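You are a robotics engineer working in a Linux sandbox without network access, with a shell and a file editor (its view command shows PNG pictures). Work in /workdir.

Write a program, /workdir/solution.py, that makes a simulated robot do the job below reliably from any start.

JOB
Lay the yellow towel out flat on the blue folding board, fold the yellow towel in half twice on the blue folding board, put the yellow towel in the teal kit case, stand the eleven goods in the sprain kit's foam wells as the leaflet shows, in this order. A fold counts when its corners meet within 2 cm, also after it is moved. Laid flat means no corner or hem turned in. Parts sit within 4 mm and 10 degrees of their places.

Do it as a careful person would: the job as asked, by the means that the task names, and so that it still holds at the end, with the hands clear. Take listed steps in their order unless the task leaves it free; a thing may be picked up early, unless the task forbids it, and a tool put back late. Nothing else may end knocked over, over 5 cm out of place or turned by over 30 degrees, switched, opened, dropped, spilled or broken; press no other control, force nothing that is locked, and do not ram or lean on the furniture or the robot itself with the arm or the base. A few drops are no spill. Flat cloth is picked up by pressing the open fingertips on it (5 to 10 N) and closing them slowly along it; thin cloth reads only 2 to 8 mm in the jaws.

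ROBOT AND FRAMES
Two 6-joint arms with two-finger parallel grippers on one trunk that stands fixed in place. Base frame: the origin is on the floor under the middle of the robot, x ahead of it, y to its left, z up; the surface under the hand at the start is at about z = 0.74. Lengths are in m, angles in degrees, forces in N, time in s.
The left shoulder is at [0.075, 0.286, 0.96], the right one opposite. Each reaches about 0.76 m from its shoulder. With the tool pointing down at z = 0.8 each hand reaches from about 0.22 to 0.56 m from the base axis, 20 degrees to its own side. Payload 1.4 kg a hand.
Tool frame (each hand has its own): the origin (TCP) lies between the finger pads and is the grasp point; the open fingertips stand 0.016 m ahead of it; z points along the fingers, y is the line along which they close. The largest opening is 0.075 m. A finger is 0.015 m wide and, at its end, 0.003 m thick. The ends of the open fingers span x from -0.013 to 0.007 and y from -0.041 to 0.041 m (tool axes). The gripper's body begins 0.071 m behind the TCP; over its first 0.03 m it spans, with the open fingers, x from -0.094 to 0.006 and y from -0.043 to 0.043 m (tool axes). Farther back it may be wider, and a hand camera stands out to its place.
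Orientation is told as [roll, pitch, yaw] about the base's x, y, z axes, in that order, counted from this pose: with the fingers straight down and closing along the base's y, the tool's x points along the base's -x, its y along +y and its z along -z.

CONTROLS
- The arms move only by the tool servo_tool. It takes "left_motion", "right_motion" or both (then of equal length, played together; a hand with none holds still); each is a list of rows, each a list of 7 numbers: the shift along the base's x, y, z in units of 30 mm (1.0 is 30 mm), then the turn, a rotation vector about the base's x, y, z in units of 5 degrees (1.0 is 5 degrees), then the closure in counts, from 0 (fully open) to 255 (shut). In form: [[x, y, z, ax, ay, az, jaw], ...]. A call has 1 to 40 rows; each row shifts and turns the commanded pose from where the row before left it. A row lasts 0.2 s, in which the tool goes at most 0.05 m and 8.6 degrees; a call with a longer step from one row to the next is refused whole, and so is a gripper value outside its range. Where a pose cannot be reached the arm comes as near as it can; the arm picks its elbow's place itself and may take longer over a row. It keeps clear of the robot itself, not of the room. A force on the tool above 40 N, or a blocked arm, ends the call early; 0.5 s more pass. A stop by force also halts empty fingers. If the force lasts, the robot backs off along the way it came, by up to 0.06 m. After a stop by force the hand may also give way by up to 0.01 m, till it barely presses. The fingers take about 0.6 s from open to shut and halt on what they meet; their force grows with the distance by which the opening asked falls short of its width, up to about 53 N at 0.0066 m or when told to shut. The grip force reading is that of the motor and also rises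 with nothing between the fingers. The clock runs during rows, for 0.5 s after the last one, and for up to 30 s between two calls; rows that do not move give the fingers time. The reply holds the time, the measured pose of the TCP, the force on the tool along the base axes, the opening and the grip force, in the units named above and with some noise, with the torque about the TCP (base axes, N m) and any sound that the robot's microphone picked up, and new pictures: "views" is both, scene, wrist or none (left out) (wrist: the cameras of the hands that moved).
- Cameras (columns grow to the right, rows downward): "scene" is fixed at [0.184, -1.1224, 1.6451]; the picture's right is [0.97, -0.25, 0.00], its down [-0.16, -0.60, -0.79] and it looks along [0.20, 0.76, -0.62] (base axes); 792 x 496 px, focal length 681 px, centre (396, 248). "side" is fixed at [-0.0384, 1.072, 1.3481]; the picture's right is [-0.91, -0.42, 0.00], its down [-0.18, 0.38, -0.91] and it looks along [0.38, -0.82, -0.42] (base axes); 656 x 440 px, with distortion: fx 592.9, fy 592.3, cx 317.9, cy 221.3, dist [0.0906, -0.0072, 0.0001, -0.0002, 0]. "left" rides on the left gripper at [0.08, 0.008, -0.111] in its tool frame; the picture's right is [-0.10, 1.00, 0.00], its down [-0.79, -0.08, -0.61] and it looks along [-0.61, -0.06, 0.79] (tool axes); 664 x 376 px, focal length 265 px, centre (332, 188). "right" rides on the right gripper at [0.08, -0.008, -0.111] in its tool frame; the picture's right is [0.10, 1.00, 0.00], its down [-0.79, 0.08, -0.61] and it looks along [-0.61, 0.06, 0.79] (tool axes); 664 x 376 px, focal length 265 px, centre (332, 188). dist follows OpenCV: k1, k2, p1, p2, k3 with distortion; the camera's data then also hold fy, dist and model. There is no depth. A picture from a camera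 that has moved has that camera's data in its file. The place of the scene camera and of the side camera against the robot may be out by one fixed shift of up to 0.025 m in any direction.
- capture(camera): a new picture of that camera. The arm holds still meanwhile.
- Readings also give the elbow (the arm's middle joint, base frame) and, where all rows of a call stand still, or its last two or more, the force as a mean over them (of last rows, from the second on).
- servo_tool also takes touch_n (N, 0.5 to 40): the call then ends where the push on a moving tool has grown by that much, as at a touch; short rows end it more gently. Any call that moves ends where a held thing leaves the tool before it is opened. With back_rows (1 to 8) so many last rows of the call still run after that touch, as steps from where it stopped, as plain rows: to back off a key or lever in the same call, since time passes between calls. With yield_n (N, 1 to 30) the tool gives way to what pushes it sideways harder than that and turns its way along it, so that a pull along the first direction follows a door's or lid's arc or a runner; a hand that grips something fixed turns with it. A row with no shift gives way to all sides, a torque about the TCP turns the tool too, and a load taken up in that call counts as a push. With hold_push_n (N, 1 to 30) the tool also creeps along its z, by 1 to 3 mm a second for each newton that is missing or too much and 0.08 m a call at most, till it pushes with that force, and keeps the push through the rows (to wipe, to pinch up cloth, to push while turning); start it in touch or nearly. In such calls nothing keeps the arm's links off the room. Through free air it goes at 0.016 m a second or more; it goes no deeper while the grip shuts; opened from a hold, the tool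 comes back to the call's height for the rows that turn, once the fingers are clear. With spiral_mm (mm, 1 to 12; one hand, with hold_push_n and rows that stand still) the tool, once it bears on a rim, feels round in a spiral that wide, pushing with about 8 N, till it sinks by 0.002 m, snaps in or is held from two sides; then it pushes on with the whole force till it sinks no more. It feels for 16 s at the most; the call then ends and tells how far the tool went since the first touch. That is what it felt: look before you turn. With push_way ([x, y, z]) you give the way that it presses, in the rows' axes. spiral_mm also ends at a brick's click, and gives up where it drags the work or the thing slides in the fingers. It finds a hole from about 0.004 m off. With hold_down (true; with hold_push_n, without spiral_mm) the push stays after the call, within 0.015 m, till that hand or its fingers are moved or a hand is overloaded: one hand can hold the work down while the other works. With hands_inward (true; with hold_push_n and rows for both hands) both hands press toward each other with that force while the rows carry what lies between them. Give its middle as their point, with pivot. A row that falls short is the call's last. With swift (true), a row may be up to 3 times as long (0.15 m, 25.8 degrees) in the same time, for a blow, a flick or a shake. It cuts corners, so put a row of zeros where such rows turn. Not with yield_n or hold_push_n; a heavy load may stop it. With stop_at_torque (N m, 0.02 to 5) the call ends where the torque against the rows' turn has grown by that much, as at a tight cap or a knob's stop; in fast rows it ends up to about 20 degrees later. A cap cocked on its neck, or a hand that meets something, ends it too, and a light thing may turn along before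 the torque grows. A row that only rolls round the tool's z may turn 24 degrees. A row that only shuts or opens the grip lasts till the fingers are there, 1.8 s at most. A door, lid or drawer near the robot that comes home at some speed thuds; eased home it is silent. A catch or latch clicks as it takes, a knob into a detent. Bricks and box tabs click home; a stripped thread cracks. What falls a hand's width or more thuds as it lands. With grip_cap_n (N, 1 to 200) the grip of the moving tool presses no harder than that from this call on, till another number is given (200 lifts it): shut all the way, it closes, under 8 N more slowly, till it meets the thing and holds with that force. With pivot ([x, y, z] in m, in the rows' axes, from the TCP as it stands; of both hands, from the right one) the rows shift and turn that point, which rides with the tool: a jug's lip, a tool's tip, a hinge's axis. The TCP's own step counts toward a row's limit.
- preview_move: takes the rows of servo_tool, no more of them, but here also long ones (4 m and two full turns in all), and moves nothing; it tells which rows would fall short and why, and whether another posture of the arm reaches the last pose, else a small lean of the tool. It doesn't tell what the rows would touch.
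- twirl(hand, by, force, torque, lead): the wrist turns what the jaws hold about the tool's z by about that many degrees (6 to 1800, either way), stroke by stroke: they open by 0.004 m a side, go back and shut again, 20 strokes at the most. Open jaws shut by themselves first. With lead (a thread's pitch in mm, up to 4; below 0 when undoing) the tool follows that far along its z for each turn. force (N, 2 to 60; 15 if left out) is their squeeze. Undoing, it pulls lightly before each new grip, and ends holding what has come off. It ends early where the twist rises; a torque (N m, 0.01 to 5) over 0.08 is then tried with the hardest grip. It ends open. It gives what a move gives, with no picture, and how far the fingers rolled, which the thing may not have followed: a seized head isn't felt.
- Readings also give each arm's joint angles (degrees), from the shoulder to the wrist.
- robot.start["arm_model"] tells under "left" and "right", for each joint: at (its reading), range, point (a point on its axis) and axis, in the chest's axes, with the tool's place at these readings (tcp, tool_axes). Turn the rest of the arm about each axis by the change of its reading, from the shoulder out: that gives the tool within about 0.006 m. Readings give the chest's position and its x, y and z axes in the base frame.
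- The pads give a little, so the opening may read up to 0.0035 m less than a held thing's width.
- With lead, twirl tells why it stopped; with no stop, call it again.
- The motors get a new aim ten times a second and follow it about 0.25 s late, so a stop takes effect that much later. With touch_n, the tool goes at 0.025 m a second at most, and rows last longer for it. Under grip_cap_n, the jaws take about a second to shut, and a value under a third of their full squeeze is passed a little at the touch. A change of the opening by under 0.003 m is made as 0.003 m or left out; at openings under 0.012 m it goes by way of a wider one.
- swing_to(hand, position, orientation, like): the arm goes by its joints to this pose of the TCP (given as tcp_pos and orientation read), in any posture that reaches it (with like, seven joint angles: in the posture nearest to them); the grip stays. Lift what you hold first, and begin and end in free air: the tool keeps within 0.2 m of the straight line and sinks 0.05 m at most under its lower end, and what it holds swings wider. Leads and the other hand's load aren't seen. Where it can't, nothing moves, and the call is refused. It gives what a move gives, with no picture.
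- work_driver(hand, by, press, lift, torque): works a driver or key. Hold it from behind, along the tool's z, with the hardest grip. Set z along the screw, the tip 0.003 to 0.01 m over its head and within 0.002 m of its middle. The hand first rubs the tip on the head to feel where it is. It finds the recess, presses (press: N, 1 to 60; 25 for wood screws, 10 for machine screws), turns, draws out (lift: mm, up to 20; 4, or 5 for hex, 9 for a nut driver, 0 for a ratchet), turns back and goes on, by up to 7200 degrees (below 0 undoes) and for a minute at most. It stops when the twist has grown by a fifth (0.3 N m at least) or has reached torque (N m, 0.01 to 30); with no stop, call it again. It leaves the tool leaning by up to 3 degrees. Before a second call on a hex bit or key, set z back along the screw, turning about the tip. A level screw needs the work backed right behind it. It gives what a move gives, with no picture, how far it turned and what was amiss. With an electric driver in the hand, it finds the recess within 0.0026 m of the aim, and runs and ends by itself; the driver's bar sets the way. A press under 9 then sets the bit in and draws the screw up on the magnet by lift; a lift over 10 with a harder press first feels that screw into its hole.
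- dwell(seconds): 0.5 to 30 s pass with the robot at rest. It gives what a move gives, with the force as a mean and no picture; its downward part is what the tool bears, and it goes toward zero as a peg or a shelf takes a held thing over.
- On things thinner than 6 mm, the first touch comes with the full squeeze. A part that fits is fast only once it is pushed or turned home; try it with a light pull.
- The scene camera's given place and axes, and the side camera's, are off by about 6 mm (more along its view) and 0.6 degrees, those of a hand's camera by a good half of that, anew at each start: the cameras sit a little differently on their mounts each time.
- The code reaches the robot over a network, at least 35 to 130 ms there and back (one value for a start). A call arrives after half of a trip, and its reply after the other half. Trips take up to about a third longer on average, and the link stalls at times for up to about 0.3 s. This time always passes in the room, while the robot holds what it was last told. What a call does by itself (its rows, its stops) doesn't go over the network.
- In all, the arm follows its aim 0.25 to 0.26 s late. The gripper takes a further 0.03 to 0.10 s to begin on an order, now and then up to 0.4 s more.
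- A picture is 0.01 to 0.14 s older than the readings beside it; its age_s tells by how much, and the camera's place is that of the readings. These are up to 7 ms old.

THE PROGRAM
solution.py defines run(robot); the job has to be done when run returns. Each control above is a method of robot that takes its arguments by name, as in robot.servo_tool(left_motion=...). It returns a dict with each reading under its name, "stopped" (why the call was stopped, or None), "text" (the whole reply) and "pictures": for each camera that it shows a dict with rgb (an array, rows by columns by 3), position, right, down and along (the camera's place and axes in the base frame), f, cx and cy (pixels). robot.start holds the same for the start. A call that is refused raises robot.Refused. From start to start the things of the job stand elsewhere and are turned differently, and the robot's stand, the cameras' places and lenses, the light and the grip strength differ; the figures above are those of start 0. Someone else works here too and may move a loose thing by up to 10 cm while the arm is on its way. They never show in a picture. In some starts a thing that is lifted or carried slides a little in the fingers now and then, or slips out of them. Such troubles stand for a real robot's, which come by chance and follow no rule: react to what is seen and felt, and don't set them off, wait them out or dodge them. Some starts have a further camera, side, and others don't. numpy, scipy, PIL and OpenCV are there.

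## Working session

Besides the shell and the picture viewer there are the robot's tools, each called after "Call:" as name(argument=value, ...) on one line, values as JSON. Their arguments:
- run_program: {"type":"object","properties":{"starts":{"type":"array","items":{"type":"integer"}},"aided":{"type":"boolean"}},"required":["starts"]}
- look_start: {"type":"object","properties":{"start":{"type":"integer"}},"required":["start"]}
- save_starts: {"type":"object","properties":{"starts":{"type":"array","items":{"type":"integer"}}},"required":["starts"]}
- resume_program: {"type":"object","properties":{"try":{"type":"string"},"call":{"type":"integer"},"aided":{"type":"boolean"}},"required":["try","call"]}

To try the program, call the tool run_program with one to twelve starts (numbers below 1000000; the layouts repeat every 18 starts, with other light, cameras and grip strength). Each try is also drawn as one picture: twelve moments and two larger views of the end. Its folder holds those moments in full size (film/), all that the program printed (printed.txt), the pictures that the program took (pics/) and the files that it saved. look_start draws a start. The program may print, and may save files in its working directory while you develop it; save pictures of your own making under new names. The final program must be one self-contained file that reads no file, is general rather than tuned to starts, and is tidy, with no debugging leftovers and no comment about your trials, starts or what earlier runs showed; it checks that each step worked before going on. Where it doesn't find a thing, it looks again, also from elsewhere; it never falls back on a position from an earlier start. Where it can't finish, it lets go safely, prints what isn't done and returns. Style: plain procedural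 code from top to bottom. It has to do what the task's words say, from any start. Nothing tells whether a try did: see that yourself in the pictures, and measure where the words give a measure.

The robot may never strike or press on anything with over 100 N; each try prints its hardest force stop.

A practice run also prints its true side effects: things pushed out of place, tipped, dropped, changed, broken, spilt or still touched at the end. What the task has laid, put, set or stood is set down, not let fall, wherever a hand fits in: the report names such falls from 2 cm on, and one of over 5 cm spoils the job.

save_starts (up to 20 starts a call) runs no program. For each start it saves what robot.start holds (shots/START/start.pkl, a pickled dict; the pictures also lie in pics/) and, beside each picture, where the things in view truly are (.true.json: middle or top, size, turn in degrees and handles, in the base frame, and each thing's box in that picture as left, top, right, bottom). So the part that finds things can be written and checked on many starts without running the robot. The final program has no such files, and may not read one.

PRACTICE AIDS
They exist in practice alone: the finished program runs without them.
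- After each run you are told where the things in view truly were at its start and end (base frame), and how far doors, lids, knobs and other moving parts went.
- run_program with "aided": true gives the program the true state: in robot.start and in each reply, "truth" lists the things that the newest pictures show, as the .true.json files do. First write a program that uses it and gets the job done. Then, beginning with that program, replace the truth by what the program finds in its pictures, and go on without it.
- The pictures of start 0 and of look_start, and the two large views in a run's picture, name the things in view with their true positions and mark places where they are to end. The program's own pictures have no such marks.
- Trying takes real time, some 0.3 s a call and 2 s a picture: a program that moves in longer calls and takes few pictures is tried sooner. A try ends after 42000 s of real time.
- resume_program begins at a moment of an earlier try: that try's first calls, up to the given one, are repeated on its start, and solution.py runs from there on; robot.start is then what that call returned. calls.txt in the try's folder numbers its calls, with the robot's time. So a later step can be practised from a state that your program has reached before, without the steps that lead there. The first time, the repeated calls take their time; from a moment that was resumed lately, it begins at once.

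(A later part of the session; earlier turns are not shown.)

Call:
run_program(starts=[679,697,715,733,751,769,787,675,693,676,694,667], aided=true)

```text
start 679: the program ran to its end; ended at 588 s after 271 calls; force stops 0; side effects: none; picture: runs/035_start679/film.png
truly, at the start (base frame, m): yellow towel middle [0.4, 0.268, 0.766], its own corners [[0.416, 0.35, 0.749], [0.349, 0.249, 0.748], [0.385, 0.146, 0.749], [0.476, 0.313, 0.75]], 37% lying open; blue folding board top [0.455, 0.25, 0.746], turned -90.0 degrees; teal kit case top [0.381, -0.102, 0.744], turned -87.0 degrees; teal kit case middle [0.443, -0.098, 0.752], turned -87.0 degrees; beige crepe bandage middle [0.428, -0.355, 0.765], turned 169.0 degrees; beige crepe bandage middle [0.336, -0.297, 0.765], turned -94.0 degrees; blue spray can middle [0.56, -0.351, 0.785], turned -151.0 degrees; green balm jar middle [0.295, -0.361, 0.76], turned -105.0 degrees; white strapping roll middle [0.42, -0.268, 0.752], turned -110.0 degrees; white strapping roll middle [0.518, -0.463, 0.752], turned -44.0 degrees; red plaster box middle [0.773, -0.393, 0.767], turned -15.0 degrees; pink saline vial middle [0.548, -0.252, 0.766], turned -74.0 degrees; pink saline vial middle [0.411, -0.426, 0.766], turned 146.0 degrees; pink saline vial middle [0.64, -0.323, 0.766], turned 37.0 degrees; pink saline vial middle [0.476, -0.298, 0.766], turned -127.0 degrees
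truly, at the end (base frame, m): yellow towel middle [0.4, 0.268, 0.766], its own corners [[0.416, 0.35, 0.749], [0.349, 0.249, 0.748], [0.385, 0.146, 0.749], [0.476, 0.313, 0.75]], 37% lying open; blue folding board top [0.455, 0.25, 0.746], turned -90.0 degrees; teal kit case top [0.381, -0.102, 0.744], turned -87.0 degrees; teal kit case middle [0.443, -0.099, 0.752], turned -87.0 degrees; beige crepe bandage middle [0.573, -0.012, 0.769], turned 170.0 degrees; beige crepe bandage middle [0.576, -0.066, 0.769], turned -92.0 degrees; blue spray can middle [0.58, -0.119, 0.789], turned -147.0 degrees; green balm jar middle [0.583, -0.171, 0.764], turned -147.0 degrees; white strapping roll middle [0.515, -0.067, 0.756], turned -109.0 degrees; white strapping roll middle [0.514, -0.015, 0.756], turned -43.0 degrees; red plaster box middle [0.519, -0.111, 0.771], turned 93.0 degrees; pink saline vial middle [0.538, -0.151, 0.77], turned -69.0 degrees; pink saline vial middle [0.54, -0.182, 0.77], turned 152.0 degrees; pink saline vial middle [0.507, -0.153, 0.77], turned 41.0 degrees; pink saline vial middle [0.509, -0.184, 0.77], turned -121.0 degrees

start 697: the program ran to its end; ended at 621 s after 290 calls; force stops 0; side effects: none; picture: runs/035_start697/film.png
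truly, at the start (base frame, m): yellow towel middle [0.4, 0.268, 0.766], its own corners [[0.416, 0.35, 0.749], [0.349, 0.249, 0.748], [0.385, 0.146, 0.749], [0.476, 0.313, 0.75]], 37% lying open; blue folding board top [0.455, 0.25, 0.746], turned -90.0 degrees; teal kit case top [0.381, -0.102, 0.744], turned -87.0 degrees; teal kit case middle [0.443, -0.098, 0.752], turned -87.0 degrees; beige crepe bandage middle [0.428, -0.355, 0.765], turned 169.0 degrees; beige crepe bandage middle [0.336, -0.297, 0.765], turned -94.0 degrees; blue spray can middle [0.56, -0.351, 0.785], turned -151.0 degrees; green balm jar middle [0.295, -0.361, 0.76], turned -105.0 degrees; white strapping roll middle [0.42, -0.268, 0.752], turned -110.0 degrees; white strapping roll middle [0.518, -0.463, 0.752], turned -44.0 degrees; red plaster box middle [0.773, -0.393, 0.767], turned -15.0 degrees; pink saline vial middle [0.548, -0.252, 0.766], turned -74.0 degrees; pink saline vial middle [0.411, -0.426, 0.766], turned 146.0 degrees; pink saline vial middle [0.64, -0.323, 0.766], turned 37.0 degrees; pink saline vial middle [0.476, -0.298, 0.766], turned -127.0 degrees
truly, at the end (base frame, m): yellow towel middle [0.4, 0.268, 0.766], its own corners [[0.416, 0.35, 0.749], [0.349, 0.249, 0.748], [0.385, 0.146, 0.749], [0.476, 0.313, 0.75]], 37% lying open; blue folding board top [0.455, 0.25, 0.746], turned -90.0 degrees; teal kit case top [0.381, -0.102, 0.744], turned -87.0 degrees; teal kit case middle [0.443, -0.099, 0.752], turned -87.0 degrees; beige crepe bandage middle [0.573, -0.011, 0.769], turned 171.0 degrees; beige crepe bandage middle [0.576, -0.065, 0.769], turned -93.0 degrees; blue spray can middle [0.58, -0.119, 0.789], turned -148.0 degrees; green balm jar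 middle [0.583, -0.171, 0.764], turned -140.0 degrees; white strapping roll middle [0.513, -0.013, 0.756], turned -110.0 degrees; white strapping roll middle [0.517, -0.068, 0.756], turned -34.0 degrees; red plaster box middle [0.52, -0.111, 0.771], turned 93.0 degrees; pink saline vial middle [0.539, -0.182, 0.77], turned -70.0 degrees; pink saline vial middle [0.537, -0.15, 0.77], turned 150.0 degrees; pink saline vial middle [0.507, -0.153, 0.77], turned 41.0 degrees; pink saline vial middle [0.509, -0.184, 0.77], turned -123.0 degrees

start 715: the program ran to its end; ended at 528 s after 217 calls; force stops 0; side effects: none; picture: runs/035_start715/film.png
truly, at the start (base frame, m): yellow towel middle [0.4, 0.268, 0.766], its own corners [[0.416, 0.35, 0.749], [0.349, 0.249, 0.748], [0.385, 0.146, 0.749], [0.476, 0.313, 0.75]], 37% lying open; blue folding board top [0.455, 0.25, 0.746], turned -90.0 degrees; teal kit case top [0.381, -0.102, 0.744], turned -87.0 degrees; teal kit case middle [0.443, -0.098, 0.752], turned -87.0 degrees; beige crepe bandage middle [0.428, -0.355, 0.765], turned 169.0 degrees; beige crepe bandage middle [0.336, -0.297, 0.765], turned -94.0 degrees; blue spray can middle [0.56, -0.351, 0.785], turned -151.0 degrees; green balm jar middle [0.295, -0.361, 0.76], turned -105.0 degrees; white strapping roll middle [0.42, -0.268, 0.752], turned -110.0 degrees; white strapping roll middle [0.518, -0.463, 0.752], turned -44.0 degrees; red plaster box middle [0.773, -0.393, 0.767], turned -15.0 degrees; pink saline vial middle [0.548, -0.252, 0.766], turned -74.0 degrees; pink saline vial middle [0.411, -0.426, 0.766], turned 146.0 degrees; pink saline vial middle [0.64, -0.323, 0.766], turned 37.0 degrees; pink saline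 vial middle [0.476, -0.298, 0.766], turned -127.0 degrees
truly, at the end (base frame, m): yellow towel middle [0.4, 0.268, 0.766], its own corners [[0.416, 0.35, 0.749], [0.349, 0.249, 0.748], [0.385, 0.146, 0.749], [0.476, 0.313, 0.75]], 37% lying open; blue folding board top [0.455, 0.25, 0.746], turned -90.0 degrees; teal kit case top [0.381, -0.102, 0.744], turned -87.0 degrees; teal kit case middle [0.443, -0.098, 0.752], turned -87.0 degrees; beige crepe bandage middle [0.573, -0.011, 0.769], turned 170.0 degrees; beige crepe bandage middle [0.576, -0.064, 0.769], turned -91.0 degrees; blue spray can middle [0.58, -0.119, 0.789], turned -147.0 degrees; green balm jar middle [0.582, -0.171, 0.764], turned -140.0 degrees; white strapping roll middle [0.516, -0.066, 0.756], turned -109.0 degrees; white strapping roll middle [0.513, -0.015, 0.756], turned -33.0 degrees; red plaster box middle [0.794, -0.437, 0.767], turned 19.0 degrees; pink saline vial middle [0.548, -0.252, 0.766], turned -74.0 degrees; pink saline vial middle [0.411, -0.426, 0.766], turned 146.0 degrees; pink saline vial middle [0.393, -0.349, 0.766], turned 53.0 degrees; pink saline vial middle [0.476, -0.298, 0.766], turned -127.0 degrees
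Not done: standing the goods in their wells (there is no way to take the box).

start 733: the program ran to its end; ended at 589 s after 270 calls; force stops 0; side effects: none; picture: runs/035_start733/film.png
truly, at the start (base frame, m): yellow towel middle [0.4, 0.268, 0.766], its own corners [[0.416, 0.35, 0.749], [0.349, 0.249, 0.748], [0.385, 0.146, 0.749], [0.476, 0.313, 0.75]], 37% lying open; blue folding board top [0.455, 0.25, 0.746], turned -90.0 degrees; teal kit case top [0.381, -0.102, 0.744], turned -87.0 degrees; teal kit case middle [0.443, -0.098, 0.752], turned -87.0 degrees; beige crepe bandage middle [0.428, -0.355, 0.765], turned 169.0 degrees; beige crepe bandage middle [0.336, -0.297, 0.765], turned -94.0 degrees; blue spray can middle [0.56, -0.351, 0.785], turned -151.0 degrees; green balm jar middle [0.295, -0.361, 0.76], turned -105.0 degrees; white strapping roll middle [0.42, -0.268, 0.752], turned -110.0 degrees; white strapping roll middle [0.518, -0.463, 0.752], turned -44.0 degrees; red plaster box middle [0.773, -0.393, 0.767], turned -15.0 degrees; pink saline vial middle [0.548, -0.252, 0.766], turned -74.0 degrees; pink saline vial middle [0.411, -0.426, 0.766], turned 146.0 degrees; pink saline vial middle [0.64, -0.323, 0.766], turned 37.0 degrees; pink saline vial middle [0.476, -0.298, 0.766], turned -127.0 degrees
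truly, at the end (base frame, m): yellow towel middle [0.4, 0.268, 0.766], its own corners [[0.416, 0.35, 0.749], [0.349, 0.249, 0.748], [0.385, 0.146, 0.749], [0.476, 0.313, 0.75]], 37% lying open; blue folding board top [0.455, 0.25, 0.746], turned -90.0 degrees; teal kit case top [0.381, -0.102, 0.744], turned -87.0 degrees; teal kit case middle [0.443, -0.099, 0.752], turned -87.0 degrees; beige crepe bandage middle [0.572, -0.012, 0.769], turned 169.0 degrees; beige crepe bandage middle [0.576, -0.065, 0.769], turned -92.0 degrees; blue spray can middle [0.58, -0.118, 0.789], turned -148.0 degrees; green balm jar middle [0.581, -0.171, 0.764], turned -141.0 degrees; white strapping roll middle [0.516, -0.066, 0.756], turned -109.0 degrees; white strapping roll middle [0.514, -0.015, 0.756], turned -43.0 degrees; red plaster box middle [0.52, -0.112, 0.771], turned 92.0 degrees; pink saline vial middle [0.537, -0.151, 0.77], turned -70.0 degrees; pink saline vial middle [0.539, -0.182, 0.77], turned 150.0 degrees; pink saline vial middle [0.507, -0.153, 0.77], turned 41.0 degrees; pink saline vial middle [0.509, -0.184, 0.77], turned -123.0 degrees
   call 165 stopped: stopped in row 10 (right hand): the arm was blocked; the commanded pose is now the measured one

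start 751: the program ran to its end; ended at 536 s after 255 calls; force stops 0; side effects: none; picture: runs/035_start751/film.png
truly, at the start (base frame, m): yellow towel middle [0.4, 0.268, 0.766], its own corners [[0.416, 0.35, 0.749], [0.349, 0.249, 0.748], [0.385, 0.146, 0.749], [0.476, 0.313, 0.75]], 37% lying open; blue folding board top [0.455, 0.25, 0.746], turned -90.0 degrees; teal kit case top [0.381, -0.102, 0.744], turned -87.0 degrees; teal kit case middle [0.443, -0.098, 0.752], turned -87.0 degrees; beige crepe bandage middle [0.428, -0.355, 0.765], turned 169.0 degrees; beige crepe bandage middle [0.336, -0.297, 0.765], turned -94.0 degrees; blue spray can middle [0.56, -0.351, 0.785], turned -151.0 degrees; green balm jar middle [0.295, -0.361, 0.76], turned -105.0 degrees; white strapping roll middle [0.42, -0.268, 0.752], turned -110.0 degrees; white strapping roll middle [0.518, -0.463, 0.752], turned -44.0 degrees; red plaster box middle [0.773, -0.393, 0.767], turned -15.0 degrees; pink saline vial middle [0.548, -0.252, 0.766], turned -74.0 degrees; pink saline vial middle [0.411, -0.426, 0.766], turned 146.0 degrees; pink saline vial middle [0.64, -0.323, 0.766], turned 37.0 degrees; pink saline vial middle [0.476, -0.298, 0.766], turned -127.0 degrees
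truly, at the end (base frame, m): yellow towel middle [0.4, 0.268, 0.766], its own corners [[0.416, 0.35, 0.749], [0.349, 0.249, 0.748], [0.385, 0.146, 0.749], [0.476, 0.313, 0.75]], 37% lying open; blue folding board top [0.455, 0.25, 0.746], turned -90.0 degrees; teal kit case top [0.381, -0.102, 0.744], turned -87.0 degrees; teal kit case middle [0.443, -0.099, 0.752], turned -87.0 degrees; beige crepe bandage middle [0.573, -0.011, 0.769], turned 170.0 degrees; beige crepe bandage middle [0.575, -0.065, 0.769], turned -93.0 degrees; blue spray can middle [0.579, -0.119, 0.789], turned -147.0 degrees; green balm jar middle [0.583, -0.172, 0.764], turned -147.0 degrees; white strapping roll middle [0.516, -0.067, 0.756], turned -109.0 degrees; white strapping roll middle [0.513, -0.016, 0.756], turned -43.0 degrees; red plaster box middle [0.52, -0.112, 0.771], turned 92.0 degrees; pink saline vial middle [0.537, -0.151, 0.77], turned -70.0 degrees; pink saline vial middle [0.539, -0.182, 0.77], turned 151.0 degrees; pink saline vial middle [0.507, -0.152, 0.77], turned 40.0 degrees; pink saline vial middle [0.509, -0.184, 0.77], turned -123.0 degrees

start 769: the program ran to its end; ended at 547 s after 265 calls; force stops 0; side effects: none; picture: runs/035_start769/film.png
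truly, at the start (base frame, m): yellow towel middle [0.4, 0.268, 0.766], its own corners [[0.416, 0.35, 0.749], [0.349, 0.249, 0.748], [0.385, 0.146, 0.749], [0.476, 0.313, 0.75]], 37% lying open; blue folding board top [0.455, 0.25, 0.746], turned -90.0 degrees; teal kit case top [0.381, -0.102, 0.744], turned -87.0 degrees; teal kit case middle [0.443, -0.098, 0.752], turned -87.0 degrees; beige crepe bandage middle [0.428, -0.355, 0.765], turned 169.0 degrees; beige crepe bandage middle [0.336, -0.297, 0.765], turned -94.0 degrees; blue spray can middle [0.56, -0.351, 0.785], turned -151.0 degrees; green balm jar middle [0.295, -0.361, 0.76], turned -105.0 degrees; white strapping roll middle [0.42, -0.268, 0.752], turned -110.0 degrees; white strapping roll middle [0.518, -0.463, 0.752], turned -44.0 degrees; red plaster box middle [0.773, -0.393, 0.767], turned -15.0 degrees; pink saline vial middle [0.548, -0.252, 0.766], turned -74.0 degrees; pink saline vial middle [0.411, -0.426, 0.766], turned 146.0 degrees; pink saline vial middle [0.64, -0.323, 0.766], turned 37.0 degrees; pink saline vial middle [0.476, -0.298, 0.766], turned -127.0 degrees
truly, at the end (base frame, m): yellow towel middle [0.4, 0.268, 0.766], its own corners [[0.416, 0.35, 0.749], [0.349, 0.249, 0.748], [0.385, 0.146, 0.749], [0.476, 0.313, 0.75]], 37% lying open; blue folding board top [0.455, 0.25, 0.746], turned -90.0 degrees; teal kit case top [0.381, -0.102, 0.744], turned -87.0 degrees; teal kit case middle [0.443, -0.099, 0.752], turned -87.0 degrees; beige crepe bandage middle [0.576, -0.065, 0.769], turned 170.0 degrees; beige crepe bandage middle [0.572, -0.012, 0.769], turned -89.0 degrees; blue spray can middle [0.58, -0.118, 0.789], turned -148.0 degrees; green balm jar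 middle [0.582, -0.171, 0.764], turned -141.0 degrees; white strapping roll middle [0.515, -0.068, 0.756], turned -109.0 degrees; white strapping roll middle [0.514, -0.015, 0.756], turned -35.0 degrees; red plaster box middle [0.519, -0.111, 0.771], turned -87.0 degrees; pink saline vial middle [0.509, -0.184, 0.77], turned -71.0 degrees; pink saline vial middle [0.538, -0.151, 0.77], turned 149.0 degrees; pink saline vial middle [0.508, -0.152, 0.77], turned 41.0 degrees; pink saline vial middle [0.539, -0.182, 0.77], turned -124.0 degrees

start 787: the program ran to its end; ended at 344 s after 176 calls; force stops 0; side effects: none; picture: runs/035_start787/film.png
truly, at the start (base frame, m): yellow towel middle [0.4, 0.268, 0.766], its own corners [[0.416, 0.35, 0.749], [0.349, 0.249, 0.748], [0.385, 0.146, 0.749], [0.476, 0.313, 0.75]], 37% lying open; blue folding board top [0.455, 0.25, 0.746], turned -90.0 degrees; teal kit case top [0.381, -0.102, 0.744], turned -87.0 degrees; teal kit case middle [0.443, -0.098, 0.752], turned -87.0 degrees; beige crepe bandage middle [0.428, -0.355, 0.765], turned 169.0 degrees; beige crepe bandage middle [0.336, -0.297, 0.765], turned -94.0 degrees; blue spray can middle [0.56, -0.351, 0.785], turned -151.0 degrees; green balm jar middle [0.295, -0.361, 0.76], turned -105.0 degrees; white strapping roll middle [0.42, -0.268, 0.752], turned -110.0 degrees; white strapping roll middle [0.518, -0.463, 0.752], turned -44.0 degrees; red plaster box middle [0.773, -0.393, 0.767], turned -15.0 degrees; pink saline vial middle [0.548, -0.252, 0.766], turned -74.0 degrees; pink saline vial middle [0.411, -0.426, 0.766], turned 146.0 degrees; pink saline vial middle [0.64, -0.323, 0.766], turned 37.0 degrees; pink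 saline vial middle [0.476, -0.298, 0.766], turned -127.0 degrees
truly, at the end (base frame, m): yellow towel middle [0.4, 0.268, 0.766], its own corners [[0.416, 0.35, 0.749], [0.349, 0.249, 0.748], [0.385, 0.146, 0.749], [0.476, 0.313, 0.75]], 37% lying open; blue folding board top [0.455, 0.25, 0.746], turned -90.0 degrees; teal kit case top [0.381, -0.102, 0.744], turned -87.0 degrees; teal kit case middle [0.443, -0.098, 0.752], turned -87.0 degrees; beige crepe bandage middle [0.428, -0.355, 0.765], turned 169.0 degrees; beige crepe bandage middle [0.336, -0.297, 0.765], turned -94.0 degrees; blue spray can middle [0.56, -0.351, 0.785], turned -151.0 degrees; green balm jar middle [0.295, -0.361, 0.76], turned -105.0 degrees; white strapping roll middle [0.42, -0.268, 0.752], turned -110.0 degrees; white strapping roll middle [0.518, -0.463, 0.752], turned -44.0 degrees; red plaster box middle [0.773, -0.393, 0.767], turned -15.0 degrees; pink saline vial middle [0.548, -0.252, 0.766], turned -74.0 degrees; pink saline vial middle [0.411, -0.426, 0.766], turned 146.0 degrees; pink saline vial middle [0.64, -0.323, 0.766], turned 37.0 degrees; pink saline vial middle [0.476, -0.298, 0.766], turned -127.0 degrees
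Not done: standing the goods in their wells (there is no place to look from).

start 675: the program ran to its end; ended at 450 s after 211 calls; force stops 0; side effects: none; picture: runs/035_start675/film.png
truly, at the start (base frame, m): yellow towel middle [0.484, 0.253, 0.764], its own corners [[0.482, 0.336, 0.749], [0.431, 0.223, 0.749], [0.489, 0.122, 0.753], [0.547, 0.31, 0.749]], 35% lying open; blue folding board top [0.455, 0.3, 0.746], turned -90.0 degrees; teal kit case top [0.365, -0.081, 0.744], turned -89.0 degrees; teal kit case middle [0.427, -0.08, 0.752], turned -89.0 degrees; beige crepe bandage middle [0.284, -0.276, 0.765], turned -137.0 degrees; beige crepe bandage middle [0.505, -0.276, 0.765], turned -102.0 degrees; blue spray can middle [0.666, -0.255, 0.785], turned 173.0 degrees; green balm jar middle [0.397, -0.31, 0.76], turned 124.0 degrees; white strapping roll middle [0.585, -0.311, 0.752], turned 12.0 degrees; white strapping roll middle [0.593, -0.402, 0.752], turned 104.0 degrees; red plaster box middle [0.724, -0.347, 0.767], turned -92.0 degrees; pink saline vial middle [0.688, -0.06, 0.766], turned -113.0 degrees; pink saline vial middle [0.564, -0.257, 0.766], turned 85.0 degrees; pink saline vial middle [0.656, -0.126, 0.766], turned 51.0 degrees; pink saline vial middle [0.526, -0.397, 0.766], turned -16.0 degrees
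truly, at the end (base frame, m): yellow towel middle [0.484, 0.253, 0.764], its own corners [[0.482, 0.336, 0.749], [0.431, 0.223, 0.749], [0.489, 0.122, 0.753], [0.547, 0.31, 0.749]], 35% lying open; blue folding board top [0.455, 0.3, 0.746], turned -90.0 degrees; teal kit case top [0.365, -0.081, 0.744], turned -89.0 degrees; teal kit case middle [0.427, -0.08, 0.752], turned -89.0 degrees; beige crepe bandage middle [0.561, -0.052, 0.769], turned -147.0 degrees; beige crepe bandage middle [0.561, 0.001, 0.769], turned -104.0 degrees; blue spray can middle [0.563, -0.106, 0.789], turned 174.0 degrees; green balm jar middle [0.563, -0.159, 0.764], turned 125.0 degrees; white strapping roll middle [0.503, -0.001, 0.756], turned 30.0 degrees; white strapping roll middle [0.502, -0.053, 0.756], turned 82.0 degrees; red plaster box middle [0.504, -0.097, 0.771], turned -88.0 degrees; pink saline vial middle [0.489, -0.168, 0.77], turned -119.0 degrees; pink saline vial middle [0.519, -0.166, 0.77], turned 161.0 degrees; pink saline vial middle [0.49, -0.137, 0.77], turned 37.0 degrees; pink saline vial middle [0.518, -0.135, 0.77], turned 7.0 degrees

start 693: the program ran to its end; ended at 603 s after 274 calls; force stops 0; side effects: none; picture: runs/035_start693/film.png
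truly, at the start (base frame, m): yellow towel middle [0.484, 0.253, 0.764], its own corners [[0.482, 0.336, 0.749], [0.431, 0.223, 0.749], [0.489, 0.122, 0.753], [0.547, 0.31, 0.749]], 35% lying open; blue folding board top [0.455, 0.3, 0.746], turned -90.0 degrees; teal kit case top [0.365, -0.081, 0.744], turned -89.0 degrees; teal kit case middle [0.427, -0.08, 0.752], turned -89.0 degrees; beige crepe bandage middle [0.284, -0.276, 0.765], turned -137.0 degrees; beige crepe bandage middle [0.505, -0.276, 0.765], turned -102.0 degrees; blue spray can middle [0.666, -0.255, 0.785], turned 173.0 degrees; green balm jar middle [0.397, -0.31, 0.76], turned 124.0 degrees; white strapping roll middle [0.585, -0.311, 0.752], turned 12.0 degrees; white strapping roll middle [0.593, -0.402, 0.752], turned 104.0 degrees; red plaster box middle [0.724, -0.347, 0.767], turned -92.0 degrees; pink saline vial middle [0.688, -0.06, 0.766], turned -113.0 degrees; pink saline vial middle [0.564, -0.257, 0.766], turned 85.0 degrees; pink saline vial middle [0.656, -0.126, 0.766], turned 51.0 degrees; pink saline vial middle [0.526, -0.397, 0.766], turned -16.0 degrees
truly, at the end (base frame, m): yellow towel middle [0.484, 0.253, 0.764], its own corners [[0.482, 0.336, 0.749], [0.431, 0.223, 0.749], [0.489, 0.122, 0.753], [0.547, 0.31, 0.749]], 35% lying open; teal kit case top [0.364, -0.081, 0.744], turned -89.0 degrees; teal kit case middle [0.426, -0.08, 0.752], turned -89.0 degrees; beige crepe bandage middle [0.56, 0.001, 0.769], turned -160.0 degrees; beige crepe bandage middle [0.561, -0.052, 0.769], turned -107.0 degrees; blue spray can middle [0.562, -0.106, 0.789], turned 175.0 degrees; green balm jar middle [0.563, -0.159, 0.764], turned 125.0 degrees; white strapping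 roll middle [0.501, -0.001, 0.756], turned 32.0 degrees; white strapping roll middle [0.503, -0.053, 0.756], turned 81.0 degrees; red plaster box middle [0.502, -0.096, 0.771], turned 90.0 degrees; pink saline vial middle [0.388, -0.348, 0.766], turned 160.0 degrees; pink saline vial middle [0.518, -0.135, 0.77], turned 123.0 degrees; pink saline vial middle [0.489, -0.137, 0.77], turned 14.0 degrees; pink saline vial middle [0.518, -0.166, 0.77], turned -1.0 degrees
Not done: standing the goods in their wells (the case is not to be found).

start 676: the program ran to its end; ended at 534 s after 263 calls; force stops 0; side effects: none; picture: runs/035_start676/film.png
truly, at the start (base frame, m): yellow towel middle [0.434, 0.375, 0.764], its own corners [[0.446, 0.458, 0.749], [0.378, 0.359, 0.748], [0.427, 0.231, 0.765], [0.513, 0.412, 0.75]], 40% lying open; blue folding board top [0.455, 0.35, 0.746], turned -90.0 degrees; teal kit case top [0.391, 0.009, 0.744], turned -92.0 degrees; teal kit case middle [0.453, 0.007, 0.752], turned -92.0 degrees; beige crepe bandage middle [0.329, -0.176, 0.765], turned -111.0 degrees; beige crepe bandage middle [0.737, -0.314, 0.765], turned -101.0 degrees; blue spray can middle [0.495, -0.386, 0.785], turned 24.0 degrees; green balm jar middle [0.537, -0.314, 0.76], turned -156.0 degrees; white strapping roll middle [0.42, -0.219, 0.752], turned -122.0 degrees; white strapping roll middle [0.343, -0.346, 0.752], turned 118.0 degrees; red plaster box middle [0.573, -0.155, 0.767], turned -109.0 degrees; pink saline vial middle [0.486, -0.174, 0.766], turned -161.0 degrees; pink saline vial middle [0.58, -0.253, 0.766], turned -77.0 degrees; pink saline vial middle [0.398, -0.281, 0.766], turned -13.0 degrees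; pink saline vial middle [0.597, -0.301, 0.766], turned 36.0 degrees
truly, at the end (base frame, m): yellow towel middle [0.434, 0.375, 0.764], its own corners [[0.446, 0.458, 0.749], [0.378, 0.359, 0.748], [0.427, 0.231, 0.765], [0.513, 0.412, 0.75]], 40% lying open; blue folding board top [0.455, 0.35, 0.746], turned -90.0 degrees; teal kit case top [0.39, 0.009, 0.744], turned -92.0 degrees; teal kit case middle [0.453, 0.007, 0.752], turned -92.0 degrees; beige crepe bandage middle [0.59, 0.081, 0.769], turned -115.0 degrees; beige crepe bandage middle [0.588, 0.028, 0.769], turned -105.0 degrees; blue spray can middle [0.586, -0.024, 0.789], turned 26.0 degrees; green balm jar middle [0.584, -0.077, 0.764], turned -160.0 degrees; white strapping roll middle [0.53, 0.083, 0.756], turned -124.0 degrees; white strapping roll middle [0.527, 0.031, 0.756], turned 113.0 degrees; red plaster box middle [0.528, -0.015, 0.771], turned -92.0 degrees; pink saline vial middle [0.541, -0.085, 0.77], turned -162.0 degrees; pink saline vial middle [0.512, -0.053, 0.77], turned -79.0 degrees; pink saline vial middle [0.542, -0.054, 0.77], turned -16.0 degrees; pink saline vial middle [0.511, -0.084, 0.77], turned 49.0 degrees

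start 694: the program ran to its end; ended at 471 s after 231 calls; force stops 0; side effects: none; picture: runs/035_start694/film.png
truly, at the start (base frame, m): yellow towel middle [0.434, 0.375, 0.764], its own corners [[0.446, 0.458, 0.749], [0.378, 0.359, 0.748], [0.427, 0.231, 0.765], [0.513, 0.412, 0.75]], 40% lying open; blue folding board top [0.455, 0.35, 0.746], turned -90.0 degrees; teal kit case top [0.391, 0.009, 0.744], turned -92.0 degrees; teal kit case middle [0.453, 0.007, 0.752], turned -92.0 degrees; beige crepe bandage middle [0.329, -0.176, 0.765], turned -111.0 degrees; beige crepe bandage middle [0.737, -0.314, 0.765], turned -101.0 degrees; blue spray can middle [0.495, -0.386, 0.785], turned 24.0 degrees; green balm jar middle [0.537, -0.314, 0.76], turned -156.0 degrees; white strapping roll middle [0.42, -0.219, 0.752], turned -122.0 degrees; white strapping roll middle [0.343, -0.346, 0.752], turned 118.0 degrees; red plaster box middle [0.573, -0.155, 0.767], turned -109.0 degrees; pink saline vial middle [0.486, -0.174, 0.766], turned -161.0 degrees; pink saline vial middle [0.58, -0.253, 0.766], turned -77.0 degrees; pink saline vial middle [0.398, -0.281, 0.766], turned -13.0 degrees; pink saline vial middle [0.597, -0.301, 0.766], turned 36.0 degrees
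truly, at the end (base frame, m): yellow towel middle [0.434, 0.375, 0.764], its own corners [[0.446, 0.458, 0.749], [0.378, 0.359, 0.748], [0.427, 0.231, 0.765], [0.513, 0.412, 0.75]], 40% lying open; blue folding board top [0.455, 0.35, 0.746], turned -90.0 degrees; teal kit case top [0.39, 0.009, 0.744], turned -92.0 degrees; teal kit case middle [0.453, 0.006, 0.752], turned -92.0 degrees; beige crepe bandage middle [0.591, 0.081, 0.769], turned -112.0 degrees; beige crepe bandage middle [0.588, 0.028, 0.769], turned -96.0 degrees; blue spray can middle [0.586, -0.026, 0.789], turned 20.0 degrees; green balm jar middle [0.583, -0.078, 0.764], turned -160.0 degrees; white strapping roll middle [0.528, 0.03, 0.756], turned -124.0 degrees; white strapping roll middle [0.529, 0.082, 0.756], turned 113.0 degrees; red plaster box middle [0.528, -0.015, 0.771], turned -92.0 degrees; pink saline vial middle [0.541, -0.085, 0.77], turned -163.0 degrees; pink saline vial middle [0.512, -0.054, 0.77], turned -80.0 degrees; pink saline vial middle [0.542, -0.054, 0.77], turned -15.0 degrees; pink saline vial middle [0.511, -0.084, 0.77], turned 50.0 degrees

start 667: the program ran to its end; ended at 425 s after 208 calls; force stops 0; side effects: none; picture: runs/035_start667/film.png
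truly, at the start (base frame, m): yellow towel middle [0.399, 0.265, 0.766], its own corners [[0.364, 0.347, 0.749], [0.363, 0.227, 0.75], [0.472, 0.271, 0.754], [0.417, 0.357, 0.749]], 38% lying open; blue folding board top [0.405, 0.25, 0.746], turned -90.0 degrees; teal kit case top [0.328, -0.118, 0.744], turned -83.0 degrees; teal kit case middle [0.39, -0.111, 0.752], turned -83.0 degrees; beige crepe bandage middle [0.376, -0.329, 0.765], turned 164.0 degrees; beige crepe bandage middle [0.446, -0.394, 0.765], turned -107.0 degrees; blue spray can middle [0.242, -0.299, 0.785], turned 178.0 degrees; green balm jar middle [0.326, -0.433, 0.76], turned 59.0 degrees; white strapping roll middle [0.495, -0.287, 0.752], turned 64.0 degrees; white strapping roll middle [0.246, -0.373, 0.752], turned -144.0 degrees; red plaster box middle [0.629, -0.352, 0.767], turned 67.0 degrees; pink saline vial middle [0.619, -0.125, 0.766], turned -108.0 degrees; pink saline vial middle [0.704, -0.347, 0.766], turned -109.0 degrees; pink saline vial middle [0.548, -0.377, 0.766], turned 77.0 degrees; pink saline vial middle [0.604, -0.246, 0.766], turned -39.0 degrees
truly, at the end (base frame, m): yellow towel middle [0.399, 0.265, 0.766], its own corners [[0.364, 0.347, 0.749], [0.363, 0.227, 0.75], [0.472, 0.271, 0.754], [0.417, 0.357, 0.749]], 38% lying open; blue folding board top [0.405, 0.25, 0.746], turned -90.0 degrees; teal kit case top [0.328, -0.119, 0.744], turned -83.0 degrees; teal kit case middle [0.39, -0.111, 0.752], turned -83.0 degrees; beige crepe bandage middle [0.52, -0.069, 0.769], turned 169.0 degrees; beige crepe bandage middle [0.514, -0.016, 0.769], turned -102.0 degrees; blue spray can middle [0.528, -0.123, 0.789], turned -100.0 degrees; green balm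 jar middle [0.534, -0.175, 0.764], turned 65.0 degrees; white strapping roll middle [0.462, -0.076, 0.756], turned 93.0 degrees; white strapping roll middle [0.455, -0.023, 0.756], turned -93.0 degrees; red plaster box middle [0.469, -0.121, 0.771], turned 97.0 degrees; pink saline vial middle [0.458, -0.162, 0.77], turned -116.0 degrees; pink saline vial middle [0.461, -0.193, 0.77], turned -85.0 degrees; pink saline vial middle [0.487, -0.158, 0.77], turned 151.0 degrees; pink saline vial middle [0.49, -0.188, 0.77], turned 51.0 degrees
```

```bash
cd /workdir; ls; wc -l src/*.py
```

```text
__pycache__
brief.py
calls.py
carrydev.py
dev.py
dev_stub.py
devlib.py
exp27.py
exp29.py
exp32.py
exp34.py
exp35.py
fake.py
gl.py
gooddev.py
harness.py
joints.py
lib.py
maps.py
offline.py
pics
replay.py
runs
shots
solution.py
solution_031.py
src
start0
tb.py
tile.py
tmp
towdev.py
viz.py
   265 src/a_core.py
   459 src/b_sight.py
   364 src/c_move.py
   187 src/d_cloth_sight.py
   450 src/e_towel.py
   271 src/f_goods_sight.py
   495 src/g_goods.py
    39 src/h_run.py
  2530 total
```

```bash
cd /workdir; ls runs | tail -30; ls runs/035_start787 | head -30; uniq runs/035_start787/dev.txt | head -150
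```

```text
031_start110
031_start111
033_start103
033_start409
033_start427
033_start445
033_start463
033_start481
033_start499
033_start517
034_start535
034_start553
034_start571
034_start589
034_start607
034_start625
034_start643
034_start661
035_start667
035_start675
035_start676
035_start679
035_start693
035_start694
035_start697
035_start715
035_start733
035_start751
035_start769
035_start787
calls.txt
dev.txt
film
film.png
g001.pkl
g002.pkl
g003.pkl
g004.pkl
g005.pkl
g006.pkl
g007.pkl
g008.pkl
g009.pkl
g010.pkl
g011.pkl
g012.pkl
g013.pkl
g014.pkl
g015.pkl
g016.pkl
g017.pkl
g018.pkl
g019.pkl
g020.pkl
g021.pkl
g022.pkl
g023.pkl
g024.pkl
g025.pkl
g026.pkl
s1+6 s2+1 s3+2 s4+0 s5+0 s6+0 s7+0 s8+0 s9+0 H[4,1,1] s10+0 H[-1,0,2] s11+0 H[5,-4,-3] s12+0 s13+0 s14+0 H[3,0,0] s15+0 s16+0 s17+1 s18+0 s19+0 s20+0 s21+0 s22+0 H[-1,-2,1] s23+0 s24+0 s25+0 s26+0 s27+0 H[1,1,1] s28+0 s29+0 s30+0 s31+0 s32+0 s33+0 s34+0 H[3,3,1] s35+0 s36+0 s37+0 s38+0 s39+0 s40+0 H[-1,-1,-1] s41+0 H[0,0,3] s42+0 s43+0 s44+0 s45+0 s46+0 s47+0 s48+0 s49+0 s50+0 s51+0 s52+0 s53+0 s54+0 s55+0 s56+0 s57+0 s58+0 H[4,3,1] s59+0 s60+0 s61+0 H[-5,-1,-3] s62+0 s63+0 s64+0 H[-1,1,0] s65+0 s66+0 s67+0 s68+0 s69+0 s70+0 s71+0 s72+0 s73+0 s74+0 H[3,-2,-2] s75+0 s76+0 s77+0 s78+0 s79+0 s80+0 s81+0 s82+0 s83+0 s84+0 H[-2,0,3] s85+0 s86+0 
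DONE
```

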